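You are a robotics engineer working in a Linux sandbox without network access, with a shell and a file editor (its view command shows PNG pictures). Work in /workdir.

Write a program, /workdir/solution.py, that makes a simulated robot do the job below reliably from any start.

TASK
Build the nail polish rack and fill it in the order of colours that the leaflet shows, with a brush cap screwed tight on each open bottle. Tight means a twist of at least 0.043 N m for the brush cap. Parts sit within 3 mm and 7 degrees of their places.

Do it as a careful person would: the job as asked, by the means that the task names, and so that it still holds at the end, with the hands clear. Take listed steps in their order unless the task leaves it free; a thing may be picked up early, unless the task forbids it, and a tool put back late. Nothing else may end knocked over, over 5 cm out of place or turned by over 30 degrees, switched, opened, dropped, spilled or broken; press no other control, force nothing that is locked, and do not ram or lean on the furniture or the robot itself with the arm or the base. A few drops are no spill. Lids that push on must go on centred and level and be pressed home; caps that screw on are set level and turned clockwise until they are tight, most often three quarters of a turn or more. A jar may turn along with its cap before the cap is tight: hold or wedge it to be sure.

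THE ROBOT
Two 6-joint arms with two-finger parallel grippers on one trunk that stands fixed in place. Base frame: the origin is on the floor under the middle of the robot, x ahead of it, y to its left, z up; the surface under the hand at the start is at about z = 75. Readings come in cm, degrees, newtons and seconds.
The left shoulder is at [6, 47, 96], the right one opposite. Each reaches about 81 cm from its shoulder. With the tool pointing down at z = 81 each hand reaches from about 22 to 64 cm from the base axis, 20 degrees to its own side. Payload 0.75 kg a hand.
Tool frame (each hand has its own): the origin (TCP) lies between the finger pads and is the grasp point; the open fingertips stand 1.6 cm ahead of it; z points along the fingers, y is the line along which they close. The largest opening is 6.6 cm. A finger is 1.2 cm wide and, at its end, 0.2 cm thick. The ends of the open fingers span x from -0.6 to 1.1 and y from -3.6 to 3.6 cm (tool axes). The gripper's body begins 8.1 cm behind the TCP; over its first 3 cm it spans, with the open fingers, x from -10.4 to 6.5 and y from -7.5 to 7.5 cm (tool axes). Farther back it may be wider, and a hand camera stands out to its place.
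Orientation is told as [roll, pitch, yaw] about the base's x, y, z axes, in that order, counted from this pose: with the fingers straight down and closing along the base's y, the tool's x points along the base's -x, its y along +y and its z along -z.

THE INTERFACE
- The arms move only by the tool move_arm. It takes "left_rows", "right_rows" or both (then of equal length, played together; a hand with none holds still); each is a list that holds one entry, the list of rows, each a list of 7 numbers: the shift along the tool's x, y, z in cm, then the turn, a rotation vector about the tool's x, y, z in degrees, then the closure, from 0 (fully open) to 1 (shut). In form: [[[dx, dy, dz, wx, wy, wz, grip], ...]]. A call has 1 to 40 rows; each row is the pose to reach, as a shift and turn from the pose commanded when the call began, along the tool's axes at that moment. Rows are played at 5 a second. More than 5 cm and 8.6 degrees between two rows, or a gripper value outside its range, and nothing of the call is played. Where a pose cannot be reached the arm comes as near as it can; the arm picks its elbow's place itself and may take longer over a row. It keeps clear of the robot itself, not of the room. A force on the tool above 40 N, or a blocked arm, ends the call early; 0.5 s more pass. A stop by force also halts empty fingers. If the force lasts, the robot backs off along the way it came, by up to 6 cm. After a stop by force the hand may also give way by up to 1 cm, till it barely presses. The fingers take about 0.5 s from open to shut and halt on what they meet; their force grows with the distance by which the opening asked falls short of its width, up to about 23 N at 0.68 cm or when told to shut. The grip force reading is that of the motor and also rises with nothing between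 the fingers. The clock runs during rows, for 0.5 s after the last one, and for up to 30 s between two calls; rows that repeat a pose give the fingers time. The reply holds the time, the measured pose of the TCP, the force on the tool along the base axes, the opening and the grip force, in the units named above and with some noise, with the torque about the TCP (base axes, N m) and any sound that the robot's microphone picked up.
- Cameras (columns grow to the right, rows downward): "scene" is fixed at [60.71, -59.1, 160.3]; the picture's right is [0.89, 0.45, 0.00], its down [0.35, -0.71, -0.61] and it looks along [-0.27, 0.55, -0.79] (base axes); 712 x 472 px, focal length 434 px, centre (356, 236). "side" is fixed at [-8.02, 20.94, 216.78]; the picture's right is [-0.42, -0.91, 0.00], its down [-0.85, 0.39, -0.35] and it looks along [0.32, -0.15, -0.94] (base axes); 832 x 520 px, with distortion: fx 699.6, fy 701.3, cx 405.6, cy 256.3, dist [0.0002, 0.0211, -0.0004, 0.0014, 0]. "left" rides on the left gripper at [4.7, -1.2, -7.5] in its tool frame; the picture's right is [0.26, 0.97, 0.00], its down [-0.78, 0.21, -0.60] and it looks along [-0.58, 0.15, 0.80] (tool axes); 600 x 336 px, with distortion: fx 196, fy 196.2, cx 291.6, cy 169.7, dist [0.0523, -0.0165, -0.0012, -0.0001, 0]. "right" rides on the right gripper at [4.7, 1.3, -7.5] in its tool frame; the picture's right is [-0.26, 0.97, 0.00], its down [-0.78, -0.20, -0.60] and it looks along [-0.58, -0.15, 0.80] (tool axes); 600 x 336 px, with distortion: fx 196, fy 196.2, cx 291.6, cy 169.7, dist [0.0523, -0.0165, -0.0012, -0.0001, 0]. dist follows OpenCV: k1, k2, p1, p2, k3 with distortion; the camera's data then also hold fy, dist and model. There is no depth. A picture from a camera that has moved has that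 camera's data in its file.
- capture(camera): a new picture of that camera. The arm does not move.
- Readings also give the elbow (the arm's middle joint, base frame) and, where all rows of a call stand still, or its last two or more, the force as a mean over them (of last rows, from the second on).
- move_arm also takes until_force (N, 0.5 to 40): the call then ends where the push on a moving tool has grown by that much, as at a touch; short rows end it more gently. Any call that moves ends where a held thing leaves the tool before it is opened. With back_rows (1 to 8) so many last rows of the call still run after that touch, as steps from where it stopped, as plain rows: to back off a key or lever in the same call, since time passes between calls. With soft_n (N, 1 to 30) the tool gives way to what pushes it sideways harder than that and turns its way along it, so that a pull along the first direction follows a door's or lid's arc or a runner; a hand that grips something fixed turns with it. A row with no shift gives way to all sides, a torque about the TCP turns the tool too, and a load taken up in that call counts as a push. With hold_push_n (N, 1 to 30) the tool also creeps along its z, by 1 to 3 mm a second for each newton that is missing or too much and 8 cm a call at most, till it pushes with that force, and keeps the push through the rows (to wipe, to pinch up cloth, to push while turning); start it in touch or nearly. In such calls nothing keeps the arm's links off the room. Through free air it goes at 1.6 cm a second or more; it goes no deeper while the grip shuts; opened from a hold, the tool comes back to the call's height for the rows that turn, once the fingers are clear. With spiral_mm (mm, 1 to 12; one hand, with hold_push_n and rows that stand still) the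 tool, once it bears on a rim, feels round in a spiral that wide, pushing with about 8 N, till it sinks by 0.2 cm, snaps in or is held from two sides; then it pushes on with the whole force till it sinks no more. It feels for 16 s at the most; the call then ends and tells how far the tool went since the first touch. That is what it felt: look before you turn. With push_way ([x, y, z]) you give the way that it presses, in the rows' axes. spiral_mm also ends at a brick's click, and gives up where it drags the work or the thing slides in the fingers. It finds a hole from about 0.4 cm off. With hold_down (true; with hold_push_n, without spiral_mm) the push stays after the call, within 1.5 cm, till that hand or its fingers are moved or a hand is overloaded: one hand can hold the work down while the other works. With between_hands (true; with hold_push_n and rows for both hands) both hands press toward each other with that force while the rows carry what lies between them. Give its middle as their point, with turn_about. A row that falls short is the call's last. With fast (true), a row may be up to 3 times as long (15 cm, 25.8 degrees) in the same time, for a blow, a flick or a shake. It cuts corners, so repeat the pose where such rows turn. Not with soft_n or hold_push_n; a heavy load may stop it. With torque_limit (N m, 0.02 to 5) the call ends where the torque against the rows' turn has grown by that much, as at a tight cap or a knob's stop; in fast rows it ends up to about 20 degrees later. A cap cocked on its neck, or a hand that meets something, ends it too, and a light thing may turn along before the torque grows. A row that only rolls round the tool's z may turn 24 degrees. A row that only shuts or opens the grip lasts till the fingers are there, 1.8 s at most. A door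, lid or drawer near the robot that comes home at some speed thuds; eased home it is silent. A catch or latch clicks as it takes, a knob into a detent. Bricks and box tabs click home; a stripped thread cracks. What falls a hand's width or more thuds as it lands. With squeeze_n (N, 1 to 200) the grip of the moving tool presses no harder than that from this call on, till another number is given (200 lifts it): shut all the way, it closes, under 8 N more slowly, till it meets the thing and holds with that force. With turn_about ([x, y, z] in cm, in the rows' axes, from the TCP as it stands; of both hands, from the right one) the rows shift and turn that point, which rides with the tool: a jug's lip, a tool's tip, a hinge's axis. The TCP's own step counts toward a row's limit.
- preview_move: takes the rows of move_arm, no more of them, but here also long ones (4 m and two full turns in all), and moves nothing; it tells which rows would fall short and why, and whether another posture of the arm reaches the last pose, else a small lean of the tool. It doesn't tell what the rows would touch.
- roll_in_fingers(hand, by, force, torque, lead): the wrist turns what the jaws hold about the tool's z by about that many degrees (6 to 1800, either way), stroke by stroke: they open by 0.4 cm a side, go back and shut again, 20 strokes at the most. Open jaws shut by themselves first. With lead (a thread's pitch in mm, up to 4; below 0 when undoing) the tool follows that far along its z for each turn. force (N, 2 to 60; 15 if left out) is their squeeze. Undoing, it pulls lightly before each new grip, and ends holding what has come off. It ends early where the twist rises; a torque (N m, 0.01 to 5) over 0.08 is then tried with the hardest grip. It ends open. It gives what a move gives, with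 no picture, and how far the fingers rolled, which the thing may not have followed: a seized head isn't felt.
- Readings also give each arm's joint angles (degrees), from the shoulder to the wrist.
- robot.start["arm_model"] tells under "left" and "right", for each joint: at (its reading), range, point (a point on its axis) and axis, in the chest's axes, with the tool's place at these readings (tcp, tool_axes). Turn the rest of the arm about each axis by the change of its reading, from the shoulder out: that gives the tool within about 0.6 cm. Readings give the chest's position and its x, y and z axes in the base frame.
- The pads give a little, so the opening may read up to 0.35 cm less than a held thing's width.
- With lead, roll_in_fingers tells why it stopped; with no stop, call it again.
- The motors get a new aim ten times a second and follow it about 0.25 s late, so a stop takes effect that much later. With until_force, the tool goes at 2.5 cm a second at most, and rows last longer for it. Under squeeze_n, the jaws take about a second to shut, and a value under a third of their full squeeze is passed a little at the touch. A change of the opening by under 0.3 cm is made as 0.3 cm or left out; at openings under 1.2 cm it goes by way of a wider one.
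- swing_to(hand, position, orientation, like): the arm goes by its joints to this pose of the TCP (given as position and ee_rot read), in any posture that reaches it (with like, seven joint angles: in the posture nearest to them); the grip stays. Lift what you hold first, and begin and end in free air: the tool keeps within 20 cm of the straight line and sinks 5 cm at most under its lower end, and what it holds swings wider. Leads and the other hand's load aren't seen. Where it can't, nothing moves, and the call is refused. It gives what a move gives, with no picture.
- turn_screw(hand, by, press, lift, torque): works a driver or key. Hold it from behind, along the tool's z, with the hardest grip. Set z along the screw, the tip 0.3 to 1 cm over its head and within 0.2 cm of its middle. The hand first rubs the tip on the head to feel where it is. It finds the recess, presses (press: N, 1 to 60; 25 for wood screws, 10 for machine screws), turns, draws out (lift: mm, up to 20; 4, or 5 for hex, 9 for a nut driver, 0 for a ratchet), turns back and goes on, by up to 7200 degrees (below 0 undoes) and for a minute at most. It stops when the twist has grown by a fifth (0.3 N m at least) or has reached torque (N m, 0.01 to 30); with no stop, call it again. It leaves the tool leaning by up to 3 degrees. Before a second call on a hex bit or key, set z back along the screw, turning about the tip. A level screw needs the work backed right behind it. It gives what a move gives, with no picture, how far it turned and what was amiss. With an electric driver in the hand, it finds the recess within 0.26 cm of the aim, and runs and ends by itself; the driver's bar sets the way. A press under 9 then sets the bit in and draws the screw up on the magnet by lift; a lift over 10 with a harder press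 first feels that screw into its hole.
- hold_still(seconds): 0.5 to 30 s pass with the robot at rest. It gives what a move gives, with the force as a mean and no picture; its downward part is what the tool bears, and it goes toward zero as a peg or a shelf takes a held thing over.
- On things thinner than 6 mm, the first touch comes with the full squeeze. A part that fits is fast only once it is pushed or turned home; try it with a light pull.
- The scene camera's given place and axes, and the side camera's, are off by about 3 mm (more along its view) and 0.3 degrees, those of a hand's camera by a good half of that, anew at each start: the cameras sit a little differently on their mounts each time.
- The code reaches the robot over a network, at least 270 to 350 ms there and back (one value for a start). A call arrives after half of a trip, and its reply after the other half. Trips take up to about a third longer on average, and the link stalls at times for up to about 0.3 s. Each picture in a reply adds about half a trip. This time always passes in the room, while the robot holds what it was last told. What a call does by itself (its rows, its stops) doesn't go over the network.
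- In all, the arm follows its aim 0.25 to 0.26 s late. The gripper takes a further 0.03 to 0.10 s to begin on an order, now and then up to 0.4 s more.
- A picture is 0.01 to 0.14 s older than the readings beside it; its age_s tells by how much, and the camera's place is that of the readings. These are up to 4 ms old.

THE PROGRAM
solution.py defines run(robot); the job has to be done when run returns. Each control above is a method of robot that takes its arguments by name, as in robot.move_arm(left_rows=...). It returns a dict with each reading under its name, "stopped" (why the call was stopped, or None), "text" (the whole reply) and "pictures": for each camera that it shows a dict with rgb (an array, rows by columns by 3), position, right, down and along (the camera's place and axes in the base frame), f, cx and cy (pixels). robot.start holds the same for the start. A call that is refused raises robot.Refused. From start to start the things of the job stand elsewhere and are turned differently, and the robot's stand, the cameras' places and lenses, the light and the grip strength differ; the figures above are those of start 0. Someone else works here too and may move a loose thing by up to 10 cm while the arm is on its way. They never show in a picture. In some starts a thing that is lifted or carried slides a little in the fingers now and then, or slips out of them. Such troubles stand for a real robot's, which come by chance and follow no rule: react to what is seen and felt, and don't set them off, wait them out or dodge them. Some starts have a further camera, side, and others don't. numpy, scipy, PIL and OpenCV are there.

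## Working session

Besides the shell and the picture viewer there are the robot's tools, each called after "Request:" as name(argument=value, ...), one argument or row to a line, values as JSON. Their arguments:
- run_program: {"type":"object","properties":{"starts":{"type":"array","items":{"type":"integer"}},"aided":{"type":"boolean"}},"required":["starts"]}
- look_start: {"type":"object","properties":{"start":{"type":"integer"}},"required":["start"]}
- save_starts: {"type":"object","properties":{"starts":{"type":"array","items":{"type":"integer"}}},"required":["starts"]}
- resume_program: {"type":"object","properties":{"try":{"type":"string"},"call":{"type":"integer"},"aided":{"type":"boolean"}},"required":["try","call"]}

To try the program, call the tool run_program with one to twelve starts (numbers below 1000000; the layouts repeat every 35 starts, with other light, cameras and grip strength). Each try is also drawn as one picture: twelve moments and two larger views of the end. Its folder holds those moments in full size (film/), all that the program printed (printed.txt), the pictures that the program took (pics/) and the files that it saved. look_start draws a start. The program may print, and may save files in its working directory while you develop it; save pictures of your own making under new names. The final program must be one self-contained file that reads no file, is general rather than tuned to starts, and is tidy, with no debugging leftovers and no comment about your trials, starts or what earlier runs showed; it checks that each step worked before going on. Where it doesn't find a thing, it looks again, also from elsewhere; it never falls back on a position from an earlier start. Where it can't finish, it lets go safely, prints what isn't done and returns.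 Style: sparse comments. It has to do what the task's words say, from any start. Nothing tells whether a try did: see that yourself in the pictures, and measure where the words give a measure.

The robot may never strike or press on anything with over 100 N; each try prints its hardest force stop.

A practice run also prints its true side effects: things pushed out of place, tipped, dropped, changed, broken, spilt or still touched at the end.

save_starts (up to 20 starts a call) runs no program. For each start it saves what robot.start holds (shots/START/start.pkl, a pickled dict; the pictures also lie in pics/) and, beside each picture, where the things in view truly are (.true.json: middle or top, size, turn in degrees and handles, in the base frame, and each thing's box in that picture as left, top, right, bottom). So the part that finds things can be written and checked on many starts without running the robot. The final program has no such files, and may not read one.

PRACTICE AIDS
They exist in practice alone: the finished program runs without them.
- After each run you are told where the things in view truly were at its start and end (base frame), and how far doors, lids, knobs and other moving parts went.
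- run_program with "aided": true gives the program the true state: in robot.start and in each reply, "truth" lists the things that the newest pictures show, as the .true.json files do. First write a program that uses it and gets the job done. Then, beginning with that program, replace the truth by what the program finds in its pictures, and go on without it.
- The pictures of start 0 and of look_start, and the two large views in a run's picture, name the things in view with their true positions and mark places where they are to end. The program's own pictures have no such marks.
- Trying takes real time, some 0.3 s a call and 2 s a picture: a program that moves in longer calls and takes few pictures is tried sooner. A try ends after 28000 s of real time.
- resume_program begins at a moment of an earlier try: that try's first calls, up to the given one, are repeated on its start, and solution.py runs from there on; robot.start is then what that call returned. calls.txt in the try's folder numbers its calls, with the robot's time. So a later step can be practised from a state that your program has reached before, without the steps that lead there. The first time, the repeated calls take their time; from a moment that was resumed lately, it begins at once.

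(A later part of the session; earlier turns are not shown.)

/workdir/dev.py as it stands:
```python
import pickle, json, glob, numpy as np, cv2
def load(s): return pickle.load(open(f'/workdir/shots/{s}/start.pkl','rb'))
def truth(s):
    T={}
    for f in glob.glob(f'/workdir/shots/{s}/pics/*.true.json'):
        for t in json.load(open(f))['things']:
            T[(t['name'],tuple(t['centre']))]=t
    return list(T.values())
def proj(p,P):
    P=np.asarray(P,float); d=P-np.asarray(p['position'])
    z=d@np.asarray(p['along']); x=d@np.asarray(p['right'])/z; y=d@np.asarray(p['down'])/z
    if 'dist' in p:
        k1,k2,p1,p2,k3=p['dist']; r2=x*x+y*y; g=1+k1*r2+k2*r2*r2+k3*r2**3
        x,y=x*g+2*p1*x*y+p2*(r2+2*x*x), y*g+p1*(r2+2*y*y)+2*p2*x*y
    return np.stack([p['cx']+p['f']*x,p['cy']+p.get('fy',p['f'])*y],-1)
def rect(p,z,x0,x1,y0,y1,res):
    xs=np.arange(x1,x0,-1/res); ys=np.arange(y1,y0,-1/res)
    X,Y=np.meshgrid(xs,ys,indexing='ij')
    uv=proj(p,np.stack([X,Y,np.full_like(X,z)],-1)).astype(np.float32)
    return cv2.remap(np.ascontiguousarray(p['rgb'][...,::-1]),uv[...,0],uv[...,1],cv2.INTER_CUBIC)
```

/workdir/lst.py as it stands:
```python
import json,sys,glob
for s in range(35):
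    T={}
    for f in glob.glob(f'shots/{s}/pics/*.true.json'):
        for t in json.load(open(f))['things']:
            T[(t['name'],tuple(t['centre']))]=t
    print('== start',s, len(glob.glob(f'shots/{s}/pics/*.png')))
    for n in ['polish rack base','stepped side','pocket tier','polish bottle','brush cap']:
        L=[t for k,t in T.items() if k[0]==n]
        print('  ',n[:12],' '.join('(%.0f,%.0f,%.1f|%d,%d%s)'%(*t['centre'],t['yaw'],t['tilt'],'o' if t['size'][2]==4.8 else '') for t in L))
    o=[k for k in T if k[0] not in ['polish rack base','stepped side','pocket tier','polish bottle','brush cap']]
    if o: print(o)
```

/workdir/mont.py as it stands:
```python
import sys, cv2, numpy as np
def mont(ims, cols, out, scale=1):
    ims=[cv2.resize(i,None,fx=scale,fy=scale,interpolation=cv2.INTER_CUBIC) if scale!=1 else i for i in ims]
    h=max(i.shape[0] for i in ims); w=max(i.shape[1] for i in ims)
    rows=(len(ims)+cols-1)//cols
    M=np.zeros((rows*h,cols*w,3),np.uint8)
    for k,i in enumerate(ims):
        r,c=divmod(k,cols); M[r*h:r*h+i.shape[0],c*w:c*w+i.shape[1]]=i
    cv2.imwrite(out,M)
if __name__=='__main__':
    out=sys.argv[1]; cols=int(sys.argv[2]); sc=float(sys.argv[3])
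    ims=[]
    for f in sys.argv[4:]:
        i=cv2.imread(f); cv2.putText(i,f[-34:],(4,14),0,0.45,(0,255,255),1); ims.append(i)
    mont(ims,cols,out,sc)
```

View /workdir/v/a.png

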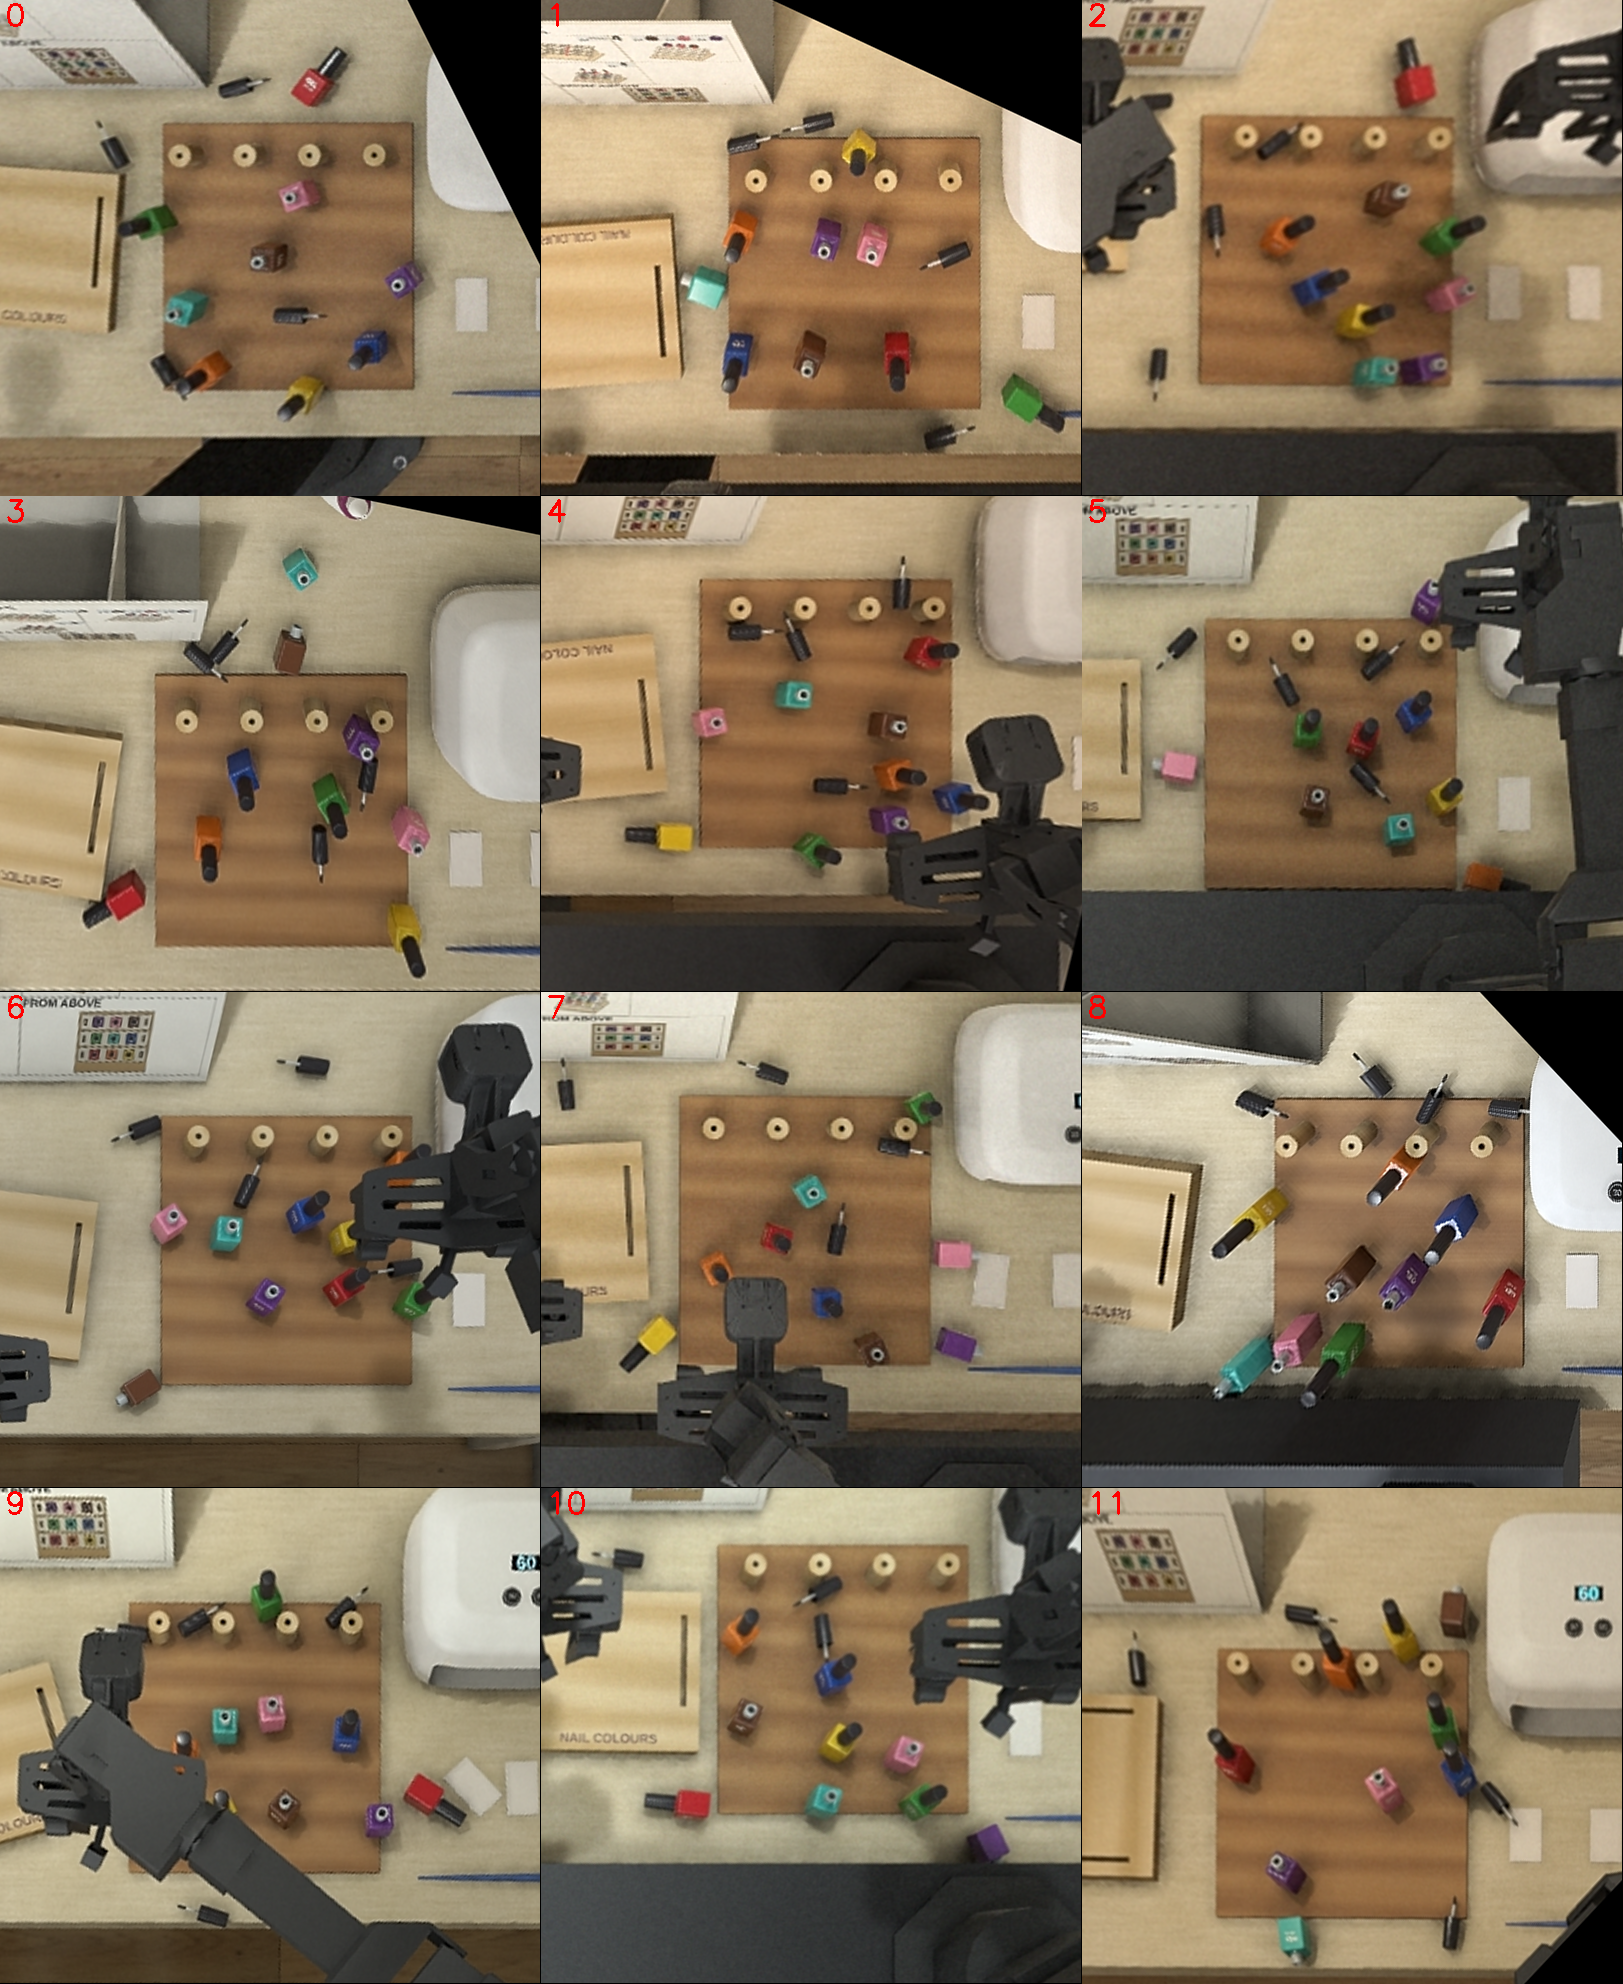

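View /workdir/v/b.png

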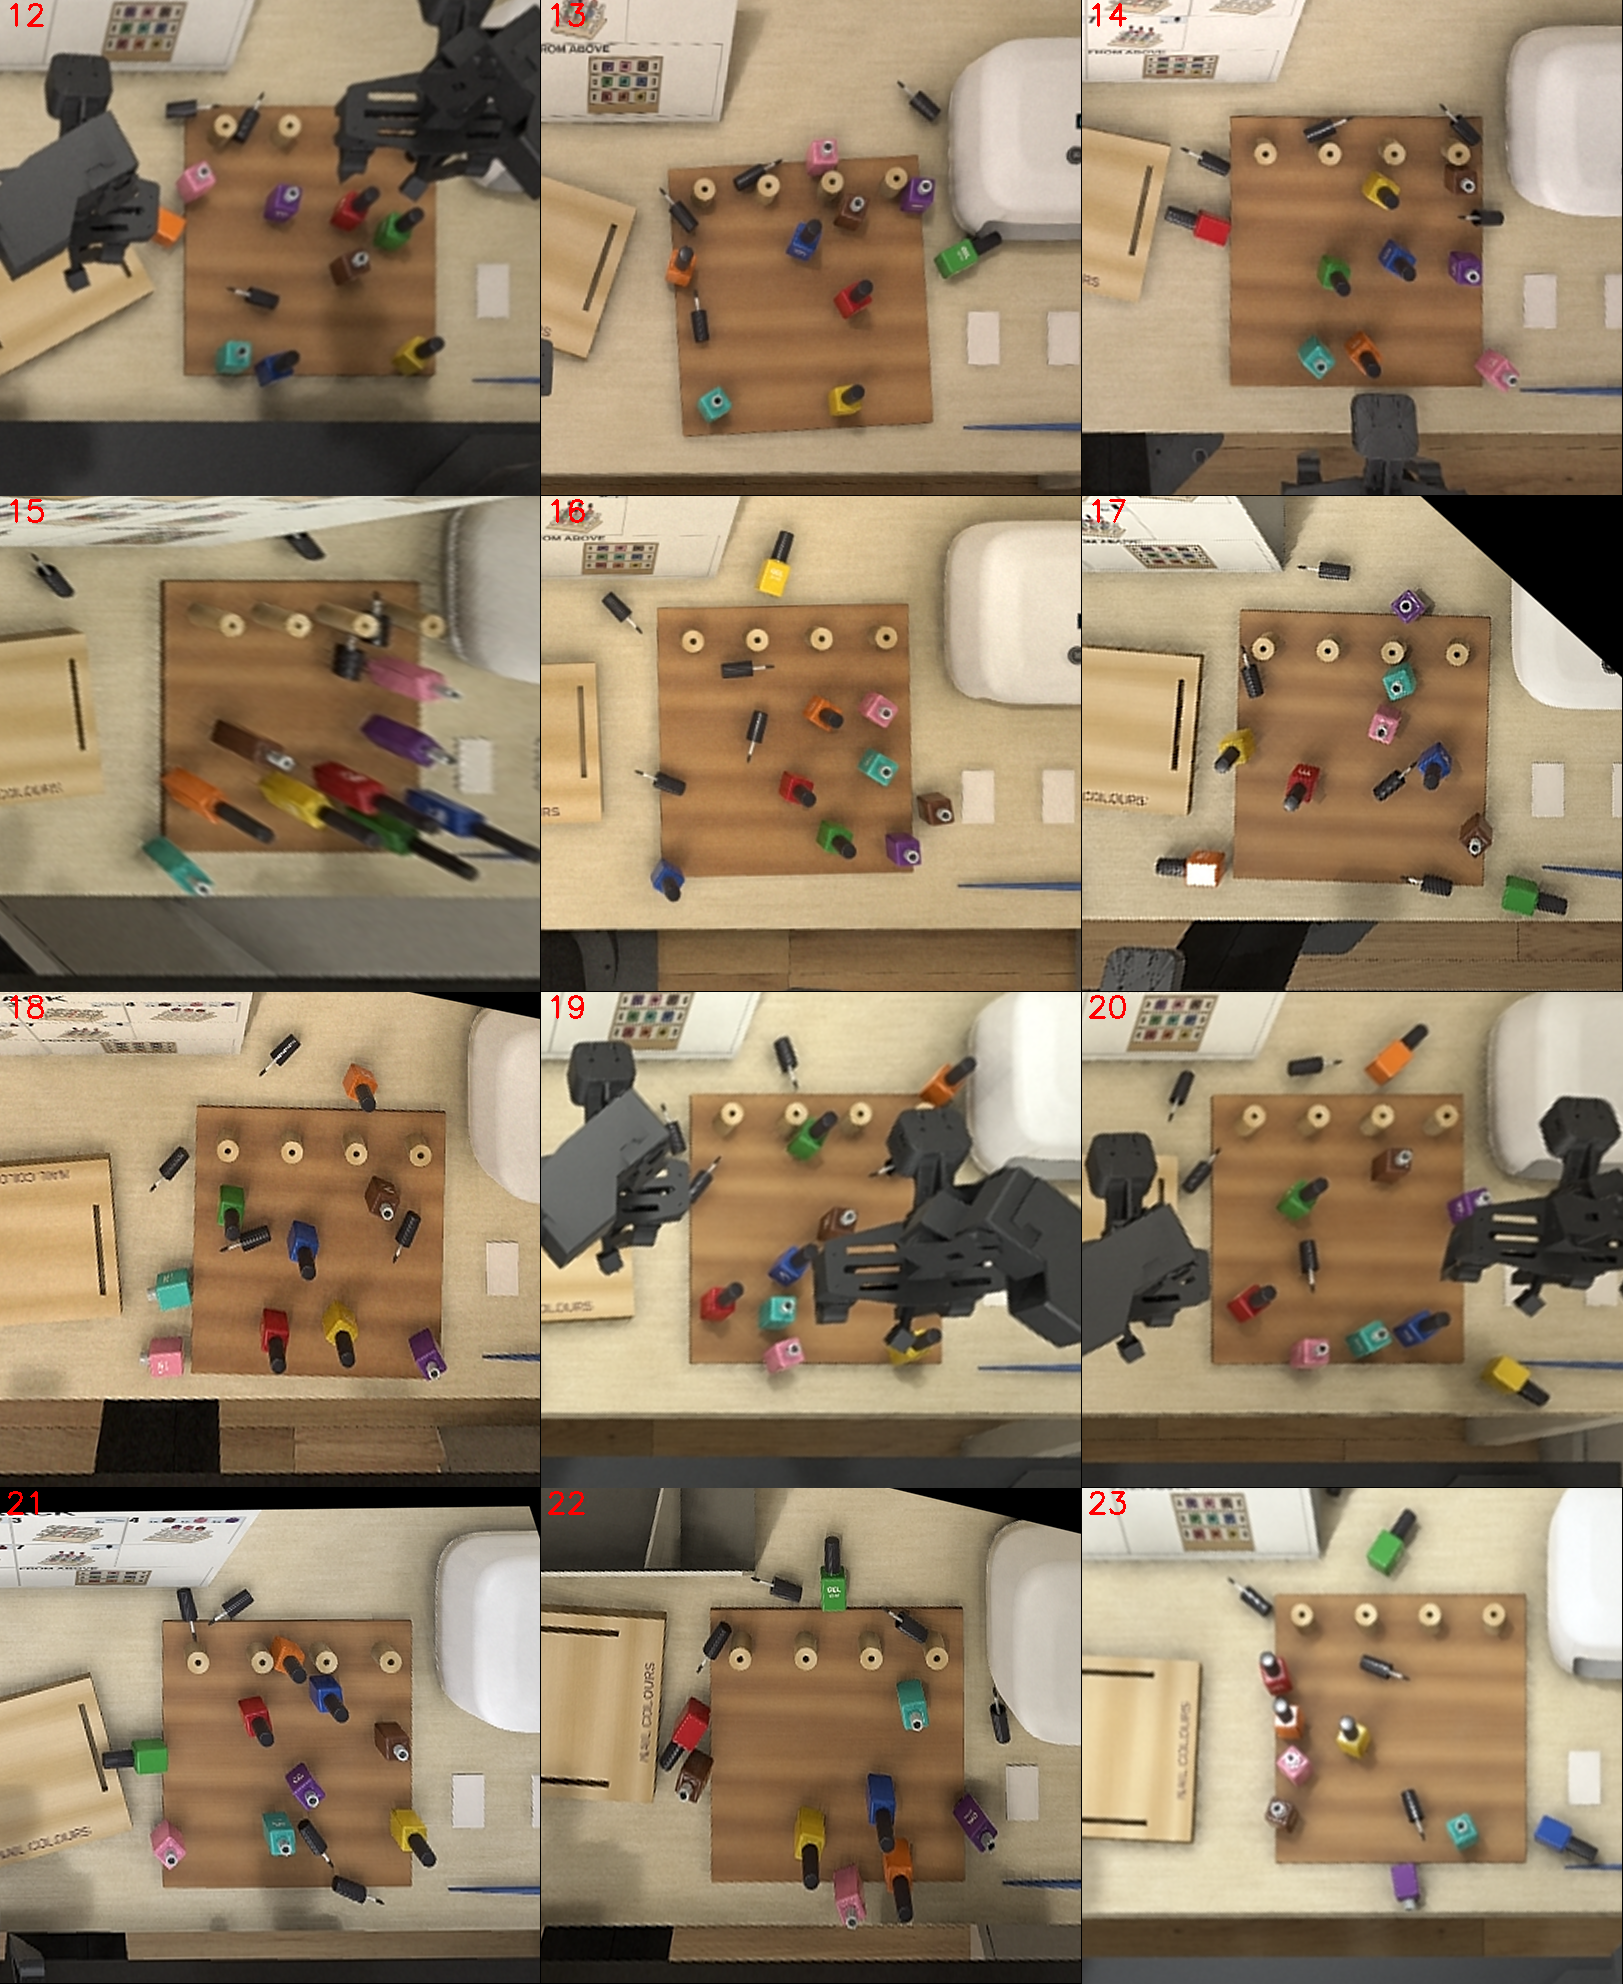

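View /workdir/v/c.png

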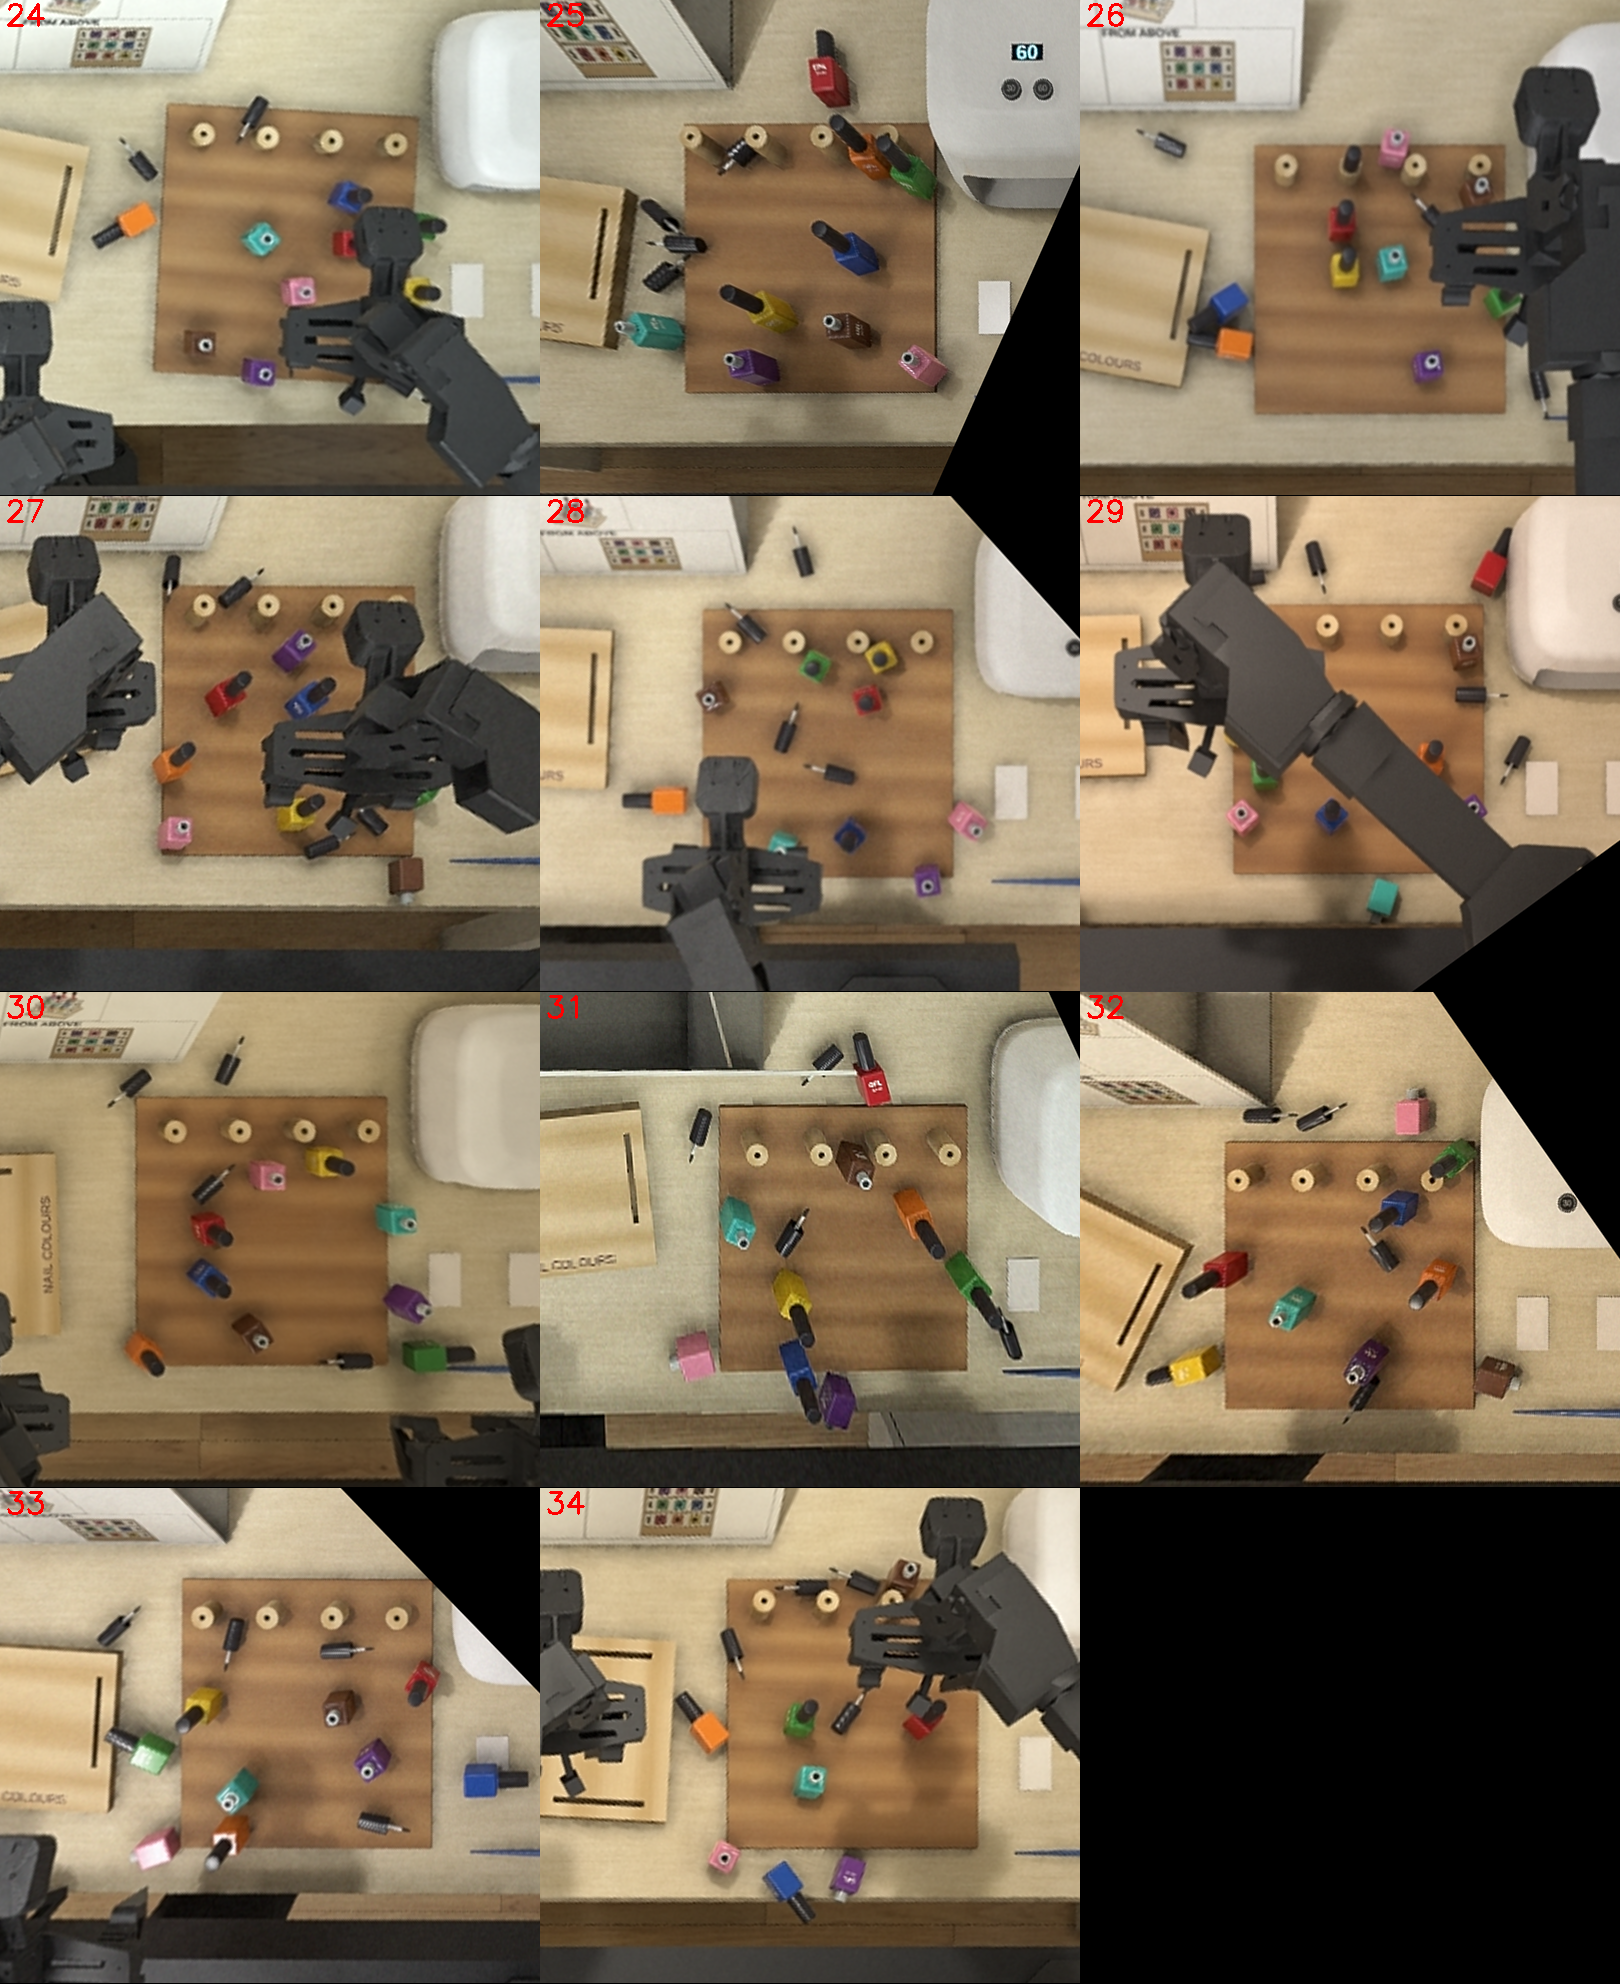

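```bash
cd /workdir
cat > solution.py <<'E'
import numpy as np, pickle, time
from scipy.spatial.transform import Rotation as Rot
R0=np.diag([-1.,1,-1])
def rot_of(rpy): return Rot.from_euler('xyz',rpy,degrees=True).as_matrix()@R0
def Rz(a): return Rot.from_euler('z',a,degrees=True).as_matrix()
def Ry(a): return Rot.from_euler('y',a,degrees=True).as_matrix()
LOG=[]
def run(robot):
    st={'r':robot.start}
    cmd={h:(np.array(robot.start[h+'_position']),rot_of(robot.start[h+'_ee_rot'])) for h in('left','right')}
    def go(h,p,R,g=0,step=3,cap=True):
        p=np.array(p,float); p0,Ra=cmd[h]
        d=Ra.T@(p-p0); w=Rot.from_matrix(Ra.T@R).as_rotvec(degrees=True)
        n=int(max(np.linalg.norm(d)/step,np.linalg.norm(w)/8,1))+1
        rows=[[*(d*k/n),*(w*k/n),g] for k in range(1,n+1)]
        rows+= [rows[-1]]*2
        t=time.time()
        r=robot.move_arm(**{h+'_rows':[[list(map(float,x)) for x in rows]]})
        cmd[h]=(p,R)
        e=Rot.from_matrix(rot_of(r[h+'_ee_rot'])@R.T).as_rotvec(degrees=True)
        print(h,p,'err',np.round(np.array(r[h+'_position'])-p,2),np.round(e,1),r[h+'_ft_force'],r[h+'_wrist_torque'],r['stopped'],list(r['pictures']),r['time'],round(time.time()-t,2))
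        if len(LOG)==0: print(r['text'],r.keys())
        if cap:
            t=time.time(); c=robot.capture(camera=h); print('   cap',round(time.time()-t,2),list(c['pictures']))
            if len(LOG)==0: print(c['text'],c.keys())
            LOG.append((h,p,R,r,c))
    def ori(h,p,tilt,yaw=None):
        s=np.array([6,47 if h=='left' else -47]); az=np.degrees(np.arctan2(p[1]-s[1],p[0]-s[0]))
        if yaw is None: yaw=az
        return Rz(az)@Ry(-tilt)@Rz(yaw-az)@R0
    go('right',[25,-35,105],R0,cap=False)
    for p,t,y in [([40,8,92],0,None),([44,4,88],15,None),([44,4,84],15,0),([46,8,82],15,-90),([40,4,84],0,-130),([40,24,92],0,0),([36,33,92],0,-90),([38,26,90],0,0),
                  ([43,41,90],0,0),([43,41,82],0,0),([43,35,81],0,90),([52,33,90],0,-90),([52,26,90],0,0),([45,10,100],40,0),([52,8,100],60,0),([52,0,95],60,0),([35,20,105],0,0)]:
        go('left',p,ori('left',p,t,y))
    for p,t,y in [([35,-27,100],0,0),([40,-25,92],0,0),([40,-25,88],0,60),([45,-23,85],0,0),([52,-27,85],0,0),([37,-27,85],0,0),([33,-17,87],0,0),([57,-27,86],10,0),([57,-8,86],30,None),([64,-28,84],20,None),([40,-25,100],0,0)]:
        go('right',p,ori('right',p,t,y))
    pickle.dump(LOG,open('log.pkl','wb'))
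E
```

```text
(no output)
```

Request:
run_program(
  starts=[0],
  aided=true,
)

```text
start 0: the program ran to its end; ended at 91 s after 57 calls; force stops 0; side effects: none; picture: runs/003_start0/film.png
truly, at the start (base frame, cm): polish rack base middle [45.8, 4.4, 75.7], turned -94.0 degrees; stepped side middle [36.7, 26.3, 80.1], turned -89.0 degrees; stepped side middle [51.9, 26.5, 80.1], turned -89.0 degrees; pocket tier middle [32.2, 46.2, 76.4], turned -100.0 degrees; pocket tier middle [43.6, 41.4, 76.4], turned -89.0 degrees; pocket tier middle [61.9, 42.1, 76.3], turned 9.0 degrees; polish bottle middle [64.7, -28.7, 76.3], turned -128.0 degrees; polish bottle middle [32.4, -16.6, 79.1], turned -138.0 degrees; polish bottle middle [29.7, -27.0, 79.1], turned -17.0 degrees; polish bottle middle [48.7, -10.7, 79.1], turned 122.0 degrees; polish bottle middle [39.3, -14.2, 78.0], turned 162.0 degrees; polish bottle middle [34.9, -34.3, 79.1], turned 93.0 degrees; polish bottle middle [42.3, -38.0, 78.0], turned 32.0 degrees; polish bottle middle [51.6, -26.6, 78.0], turned -70.0 degrees; polish bottle middle [44.8, -23.2, 78.0], turned -4.0 degrees; brush cap middle [57.3, -4.9, 75.9], turned 126.0 degrees
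truly, at the end (base frame, cm): polish rack base middle [45.8, 4.4, 75.7], turned -94.0 degrees; stepped side middle [36.7, 26.3, 80.1], turned -89.0 degrees; stepped side middle [51.9, 26.5, 80.1], turned -89.0 degrees; pocket tier middle [32.2, 46.2, 76.4], turned -100.0 degrees; pocket tier middle [43.6, 41.4, 76.4], turned -89.0 degrees; pocket tier middle [61.9, 42.1, 76.3], turned 9.0 degrees; polish bottle middle [64.7, -28.7, 76.3], turned -128.0 degrees; polish bottle middle [32.4, -16.6, 79.1], turned -138.0 degrees; polish bottle middle [29.7, -27.0, 79.1], turned -17.0 degrees; polish bottle middle [48.7, -10.7, 79.1], turned 122.0 degrees; polish bottle middle [39.3, -14.2, 78.0], turned 162.0 degrees; polish bottle middle [34.9, -34.3, 79.1], turned 93.0 degrees; polish bottle middle [42.3, -38.0, 78.0], turned 32.0 degrees; polish bottle middle [51.6, -26.6, 78.0], turned -70.0 degrees; polish bottle middle [44.8, -23.2, 78.0], turned -4.0 degrees; brush cap middle [57.3, -4.9, 75.9], turned 126.0 degrees
] [-9.5, 3.0, 2.5] [-0.01, -0.09, -0.02] None [] 41.4 2.17
   cap 0.58 ['left']
left [52. 33. 90.] err [-5.73  1.2  -5.25] [  -0.9   -1.6 -110.9] [-11.7, 3.1, 0.3] [-0.01, -0.32, -0.08] None [] 44.8 1.78
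   cap 0.68 ['left']
left [52. 26. 90.] err [-5.69  8.25 -5.22] [ -0.4   2.4 159.6] [-9.6, 2.6, 1.8] [-0.01, -0.33, -0.06] None [] 46.5 0.87
   cap 0.56 ['left']
left [ 45.  10. 100.] err [  3.65  26.91 -13.45] [-27.3  40.7 153.1] [-12.9, 2.3, -0.9] [-0.18, -0.31, 0.09] None [] 48.3 0.95
   cap 0.59 ['left']
left [ 52.   8. 100.] err [ -3.78  29.57 -13.81] [-43.9  57.5 144.8] [-3.8, 1.1, 3.2] [-0.18, -0.31, -0.01] None [] 49.9 0.79
   cap 0.59 ['left']
left [52.  0. 95.] err [ -0.2   39.53 -14.46] [-40.3  59.5 145. ] [-13.6, 1.3, 3.2] [-0.02, 0.32, 0.11] None [] 52.1 0.72
   cap 0.5 ['left']
left [ 35.  20. 105.] err [18.64 11.25  0.23] [-37.8  59.2 146.5] [2.7, -1.6, -6.0] [0.18, -0.17, 0.28] None [] 55.9 1.42
   cap 0.79 ['left']
right [ 35. -27. 100.] err [-0.1  -0.25  0.1 ] [ 0.1  0.2 -0.1] [-8.0, -6.2, -2.6] [-0.11, 0.27, 0.07] None [] 58.8 1.22
   cap 0.59 ['right']
right [ 40. -25.  92.] err [-0.35 -0.04  0.09] [ 0.   0.2 -0.1] [-9.5, -4.9, 0.3] [-0.17, 0.27, -0.01] None [] 61.4 1.17
   cap 0.81 ['right']
right [ 40. -25.  88.] err [0.1  0.13 0.46] [ 0.5 -0.2 -0.3] [-1.2, -2.4, 2.1] [-0.05, 0.15, -0.04] None [] 64.8 1.89
   cap 0.64 ['right']
right [ 45. -23.  85.] err [-0.32  0.1   0.22] [0.3 0.1 0.4] [-11.6, -6.3, 0.4] [0.21, -0.29, -0.05] None [] 68.2 1.89
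   cap 0.7 ['right']
right [ 52. -27.  85.] err [-0.19  0.17  0.16] [0.3 0.1 0.1] [-12.5, -4.9, 0.6] [0.03, -0.07, 0.0] None [] 70.6 1.07
   cap 0.59 ['right']
right [ 37. -27.  85.] err [ 0.   -0.1  -0.79] [-0.4  1.1  0.1] [10.0, 6.6, -2.6] [-0.17, 0.28, 0.07] None [] 73.7 1.3
   cap 0.82 ['right']
right [ 33. -17.  87.] err [ 0.03 -0.14  0.34] [ 0.4 -0.2  0.1] [-7.2, -8.8, -0.3] [0.32, -0.14, -0.05] None [] 76.3 0.95
   cap 0.59 ['right']
right [ 57. -27.  86.] err [-0.04  0.2   0.14] [ 0.5  0.1 -0.2] [-14.8, -5.7, -0.3] [0.04, -0.35, 0.0] None [] 79.9 1.32
   cap 0.75 ['right']
right [57. -8. 86.] err [ 0.07 -0.26 -0.01] [-0.2  0.7 -0.5] [-14.7, -10.4, 2.0] [-0.25, 0.26, 0.01] None [] 83.2 1.47
   cap 0.59 ['right']
right [ 64. -28.  84.] err [-0.05  0.37 -0.07] [0.5 0.2 0.3] [-18.5, -5.5, 0.5] [0.01, -0.34, 0.03] None [] 86.6 1.35
   cap 0.7 ['right']
right [ 40. -25. 100.] err [ 0.47  0.07 -0.62] [-0.4  0.8  0.2] [11.4, 6.9, 1.1] [0.13, -0.34, 0.04] None [] 90.4 1.33
   cap 0.51 ['right']
```

```bash
cd /workdir; ls runs/003_start0 runs/003_start0/pics | head -40; head -c 3500 runs/003_start0/printed.txt; head -5 runs/003_start0/calls.txt
```

```text
runs/003_start0:
calls.txt
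film
film.png
log.pkl
pics
printed.txt
solution.py

runs/003_start0/pics:
000_left.json
000_left.png
000_right.json
000_right.png
000_scene.json
000_scene.png
000_side.json
000_side.png
004_left.json
004_left.png
006_left.json
006_left.png
009_left.json
009_left.png
011_left.json
011_left.png
014_left.json
014_left.png
017_left.json
017_left.png
019_left.json
019_left.png
022_left.json
022_left.png
024_left.json
024_left.png
027_left.json
027_left.png
029_left.json
029_left.png
right [ 25. -35. 105.] err [ 0.29  0.18 -0.14] [ 0.1  0.3 -0.2] [7.7, 6.2, 4.6] [-0.01, 0.09, -0.04] None [] 2.5 1.29
time: 2.5
left_position: [34.7, 7.12, 100.88]
left_ee_rot: [0.5, 0.5, 0.0]
left_ft_force: [2.5, -4.3, 3.4]
left_mean force: [3.05, -4.98, 2.62]
left_wrist_torque: [0.23, 0.06, 0.01]
left_grip_width: 6.6
left_grasp_force: 0.0
left_joint angles: [54.2, 28.2, 0.0, 59.5, 0.1, 93.1, 54.1]
left_elbow: [17.3, 31.21, 119.6]
right_position: [25.29, -34.82, 104.86]
right_ee_rot: [0.1, 0.3, -0.2]
right_ft_force: [7.7, 6.2, 4.6]
right_mean force: [6.27, 5.15, 4.21]
right_wrist_torque: [-0.01, 0.09, -0.04]
right_grip_width: 6.6
right_grasp_force: 0.1
right_joint angles: [32.0, -24.6, 0.0, 116.4, 0.3, 88.5, 32.1]
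right_elbow: [-0.0, -50.79, 125.81]
right joints allow a turn about the tool's z of: [140.0, -200.0]
chest position: [-0.01, 0.0, 95.99]
chest axes: [[1.0, 0.0, 0.0], [0.0, 1.0, 0.0], [0.0, 0.0, 1.0]] dict_keys(['stopped', 'text', 'time', 'left_position', 'left_ee_rot', 'left_ft_force', 'left_mean force', 'left_wrist_torque', 'left_grip_width', 'left_grasp_force', 'left_joint angles', 'left_elbow', 'right_position', 'right_ee_rot', 'right_ft_force', 'right_mean force', 'right_wrist_torque', 'right_grip_width', 'right_grasp_force', 'right_joint angles', 'right_elbow', "right joints allow a turn about the tool's z of", 'chest position', 'chest axes', 'truth', 'pictures'])
left [40.  8. 92.] err [-0.06 -0.1   0.96] [-0.7 -0.5  0. ] [0.9, -1.9, 5.3] [0.26, 0.17, 0.0] None [] 5.2 1.43
time: 5.2
left_position: [39.94, 7.9, 92.96]
left_ee_rot: [-0.1, -0.8, -48.9]
left_ft_force: [0.9, -1.9, 5.3]
left_mean force: [1.13, -2.09, 4.42]
left_wrist_torque: [0.26, 0.17, 0.0]
left_grip_width: 6.6
left_grasp_force: 0.0
left_joint angles: [49.0, 34.3, 0.0, 64.3, 0.1, 80.6, 0.0]
left_elbow: [20.3, 30.49, 117.39]
right_position: [25.26, -34.86, 104.83]
right_ee_rot: [0.0, 0.4, -0.2]
right_ft_force: [4.3, 5.1, 2.3]
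right_mean force: [5.48, 4.86, 3.18]
right_wrist_torque: [-0.01, 0.13, -0.05]
right_grip_width: 6.6
right_grasp_force: 0.1
right_joint angles: [32.0, -24.7, 0.0, 116.5, 0.3, 88.5, 32.1]
right_elbow: [-0.01, -50.8, 125.69]
left joints allow a turn about the tool's z of: [170.0, -170.0]
chest position: [-0.01, 0.0, 95.99]
chest axes: [[1.0, 0.0, 0.0], [0.0, 1.0, 0.0], [0.0, 0.0, 1.0]] dict_keys(['stopped', 'text', 'time', 'left_position', 'left_ee_rot', 'left_ft_force', 'left_mean force', 'left_wrist_torque', 'left_grip_width', 'left_grasp_force', 'left_joint angles', 'left_elbow', 'right_position', 'right_ee_rot', 'right_ft_force', 'right_mean force', 'right_wrist_torque', 'right_grip_width', 'right_grasp_force', 'right_joint angles', 'right_elbow', "left joints allow a turn about the tool's z of", 'chest position', 'chest axes', 'truth', 'pictures'])
   cap 0.75 ['left']
taken dict_keys(['stopped', 'text', 'taken', 'truth', 'pictures'])
left [44.  4. 88.] err [-0.02 -0.1   0.9 ] [-0.7 -0.2  0.2] [0.4, -1.3, 3.3] [0.32, 0.19, 0.01] None [] 7.7 1.04
   cap 0.69 ['left']
left [44.  4. 84.] err [ 0.09 -0.29  0.95] [-0.6 -0.4 -0.6] [1.7, -3.2, 4.1] [0.32, 0.18, -0.06] None [] 10.8 1.47
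   cap 0.67 ['left']
left [46.  8. 82.] err [-0.24 -0.2  -0.44] [0.2 0.4 0. ] [6.9, -7.1, 0.0] [0.15, 0.28, 0.08] None [] 15.1 1.74
   cap 0.62 ['left']
left [40.  4. 84.] err [0.   0.07 0.59] [-0.7 -0.5  0.4] [-12.1, 15.3, 0.2] [-0.34, -0.15, 0.07] None [] 18.1 1.01
   cap 0.66 ['left']
left [40. 24. 92.] err [ 0.02 -0.13 -0.9 ] [ 0.3  0.9 -0.4] [8.8, -6.5, 1 2.5 s move_arm
2 5.2 s move_arm
3 5.6 s capture
4 7.7 s move_arm
5 8.0 s capture
```

```bash
cd /workdir; grep -E "^(left|right) \[" runs/003_start0/printed.txt | cut -c1-150| sed -n 5,15p; python3 mont.py v/a.png 3 1 runs/003_start0/pics/0{04,06,09,11,14,17,19,22,24,27,29,32}_left.png; ls runs/003_start0/pics/*.png | tr '\n' ' ' | sed 's/runs.003_start0.pics.//g'
```

```text
left [46.  8. 82.] err [-0.24 -0.2  -0.44] [0.2 0.4 0. ] [6.9, -7.1, 0.0] [0.15, 0.28, 0.08] None [] 15.1 1.74
left [40.  4. 84.] err [0.   0.07 0.59] [-0.7 -0.5  0.4] [-12.1, 15.3, 0.2] [-0.34, -0.15, 0.07] None [] 18.1 1.01
left [40. 24. 92.] err [ 0.02 -0.13 -0.9 ] [ 0.3  0.9 -0.4] [8.8, -6.5, -3.3] [-0.22, -0.31, 0.0] None [] 23.3 2.25
left [36. 33. 92.] err [-0.13 -0.07 -0.51] [-0.3  1.1 -0. ] [9.3, -3.7, -0.7] [0.05, 0.29, 0.04] None [] 27.5 2.31
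left [38. 26. 90.] err [-0.16  0.12  0.42] [-0.6 -0.3 -0. ] [-8.7, 7.3, -1.1] [-0.17, -0.1, -0.02] None [] 31.7 1.92
left [43. 41. 90.] err [-0.39 -0.24 -0.43] [-0.7  0.6 -0.1] [-6.8, 0.0, -4.4] [0.01, -0.38, -0.01] None [] 34.8 1.31
left [43. 41. 82.] err [ 0.13 -0.32  0.51] [-1.  -0.7  0.1] [1.3, 0.2, 5.0] [0.14, 0.34, -0.04] None [] 37.2 1.28
left [43. 35. 81.] err [-0.18 -0.05  0.36] [-1.  -0.   0.2] [-9.5, 3.0, 2.5] [-0.01, -0.09, -0.02] None [] 41.4 2.17
left [52. 33. 90.] err [-5.73  1.2  -5.25] [  -0.9   -1.6 -110.9] [-11.7, 3.1, 0.3] [-0.01, -0.32, -0.08] None [] 44.8 1.78
left [52. 26. 90.] err [-5.69  8.25 -5.22] [ -0.4   2.4 159.6] [-9.6, 2.6, 1.8] [-0.01, -0.33, -0.06] None [] 46.5 0.87
left [ 45.  10. 100.] err [  3.65  26.91 -13.45] [-27.3  40.7 153.1] [-12.9, 2.3, -0.9] [-0.18, -0.31, 0.09] None [] 48.3 0.95
000_left.png 000_right.png 000_scene.png 000_side.png 004_left.png 006_left.png 009_left.png 011_left.png 014_left.png 017_left.png 019_left.png 022_left.png 024_left.png 027_left.png 029_left.png 032_left.png 034_left.png 036_left.png 039_left.png 041_left.png 044_left.png 046_right.png 049_right.png 051_right.png 054_right.png 056_right.png 059_right.png 061_right.png 064_right.png 066_right.png 069_right.png 071_right.png 
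```

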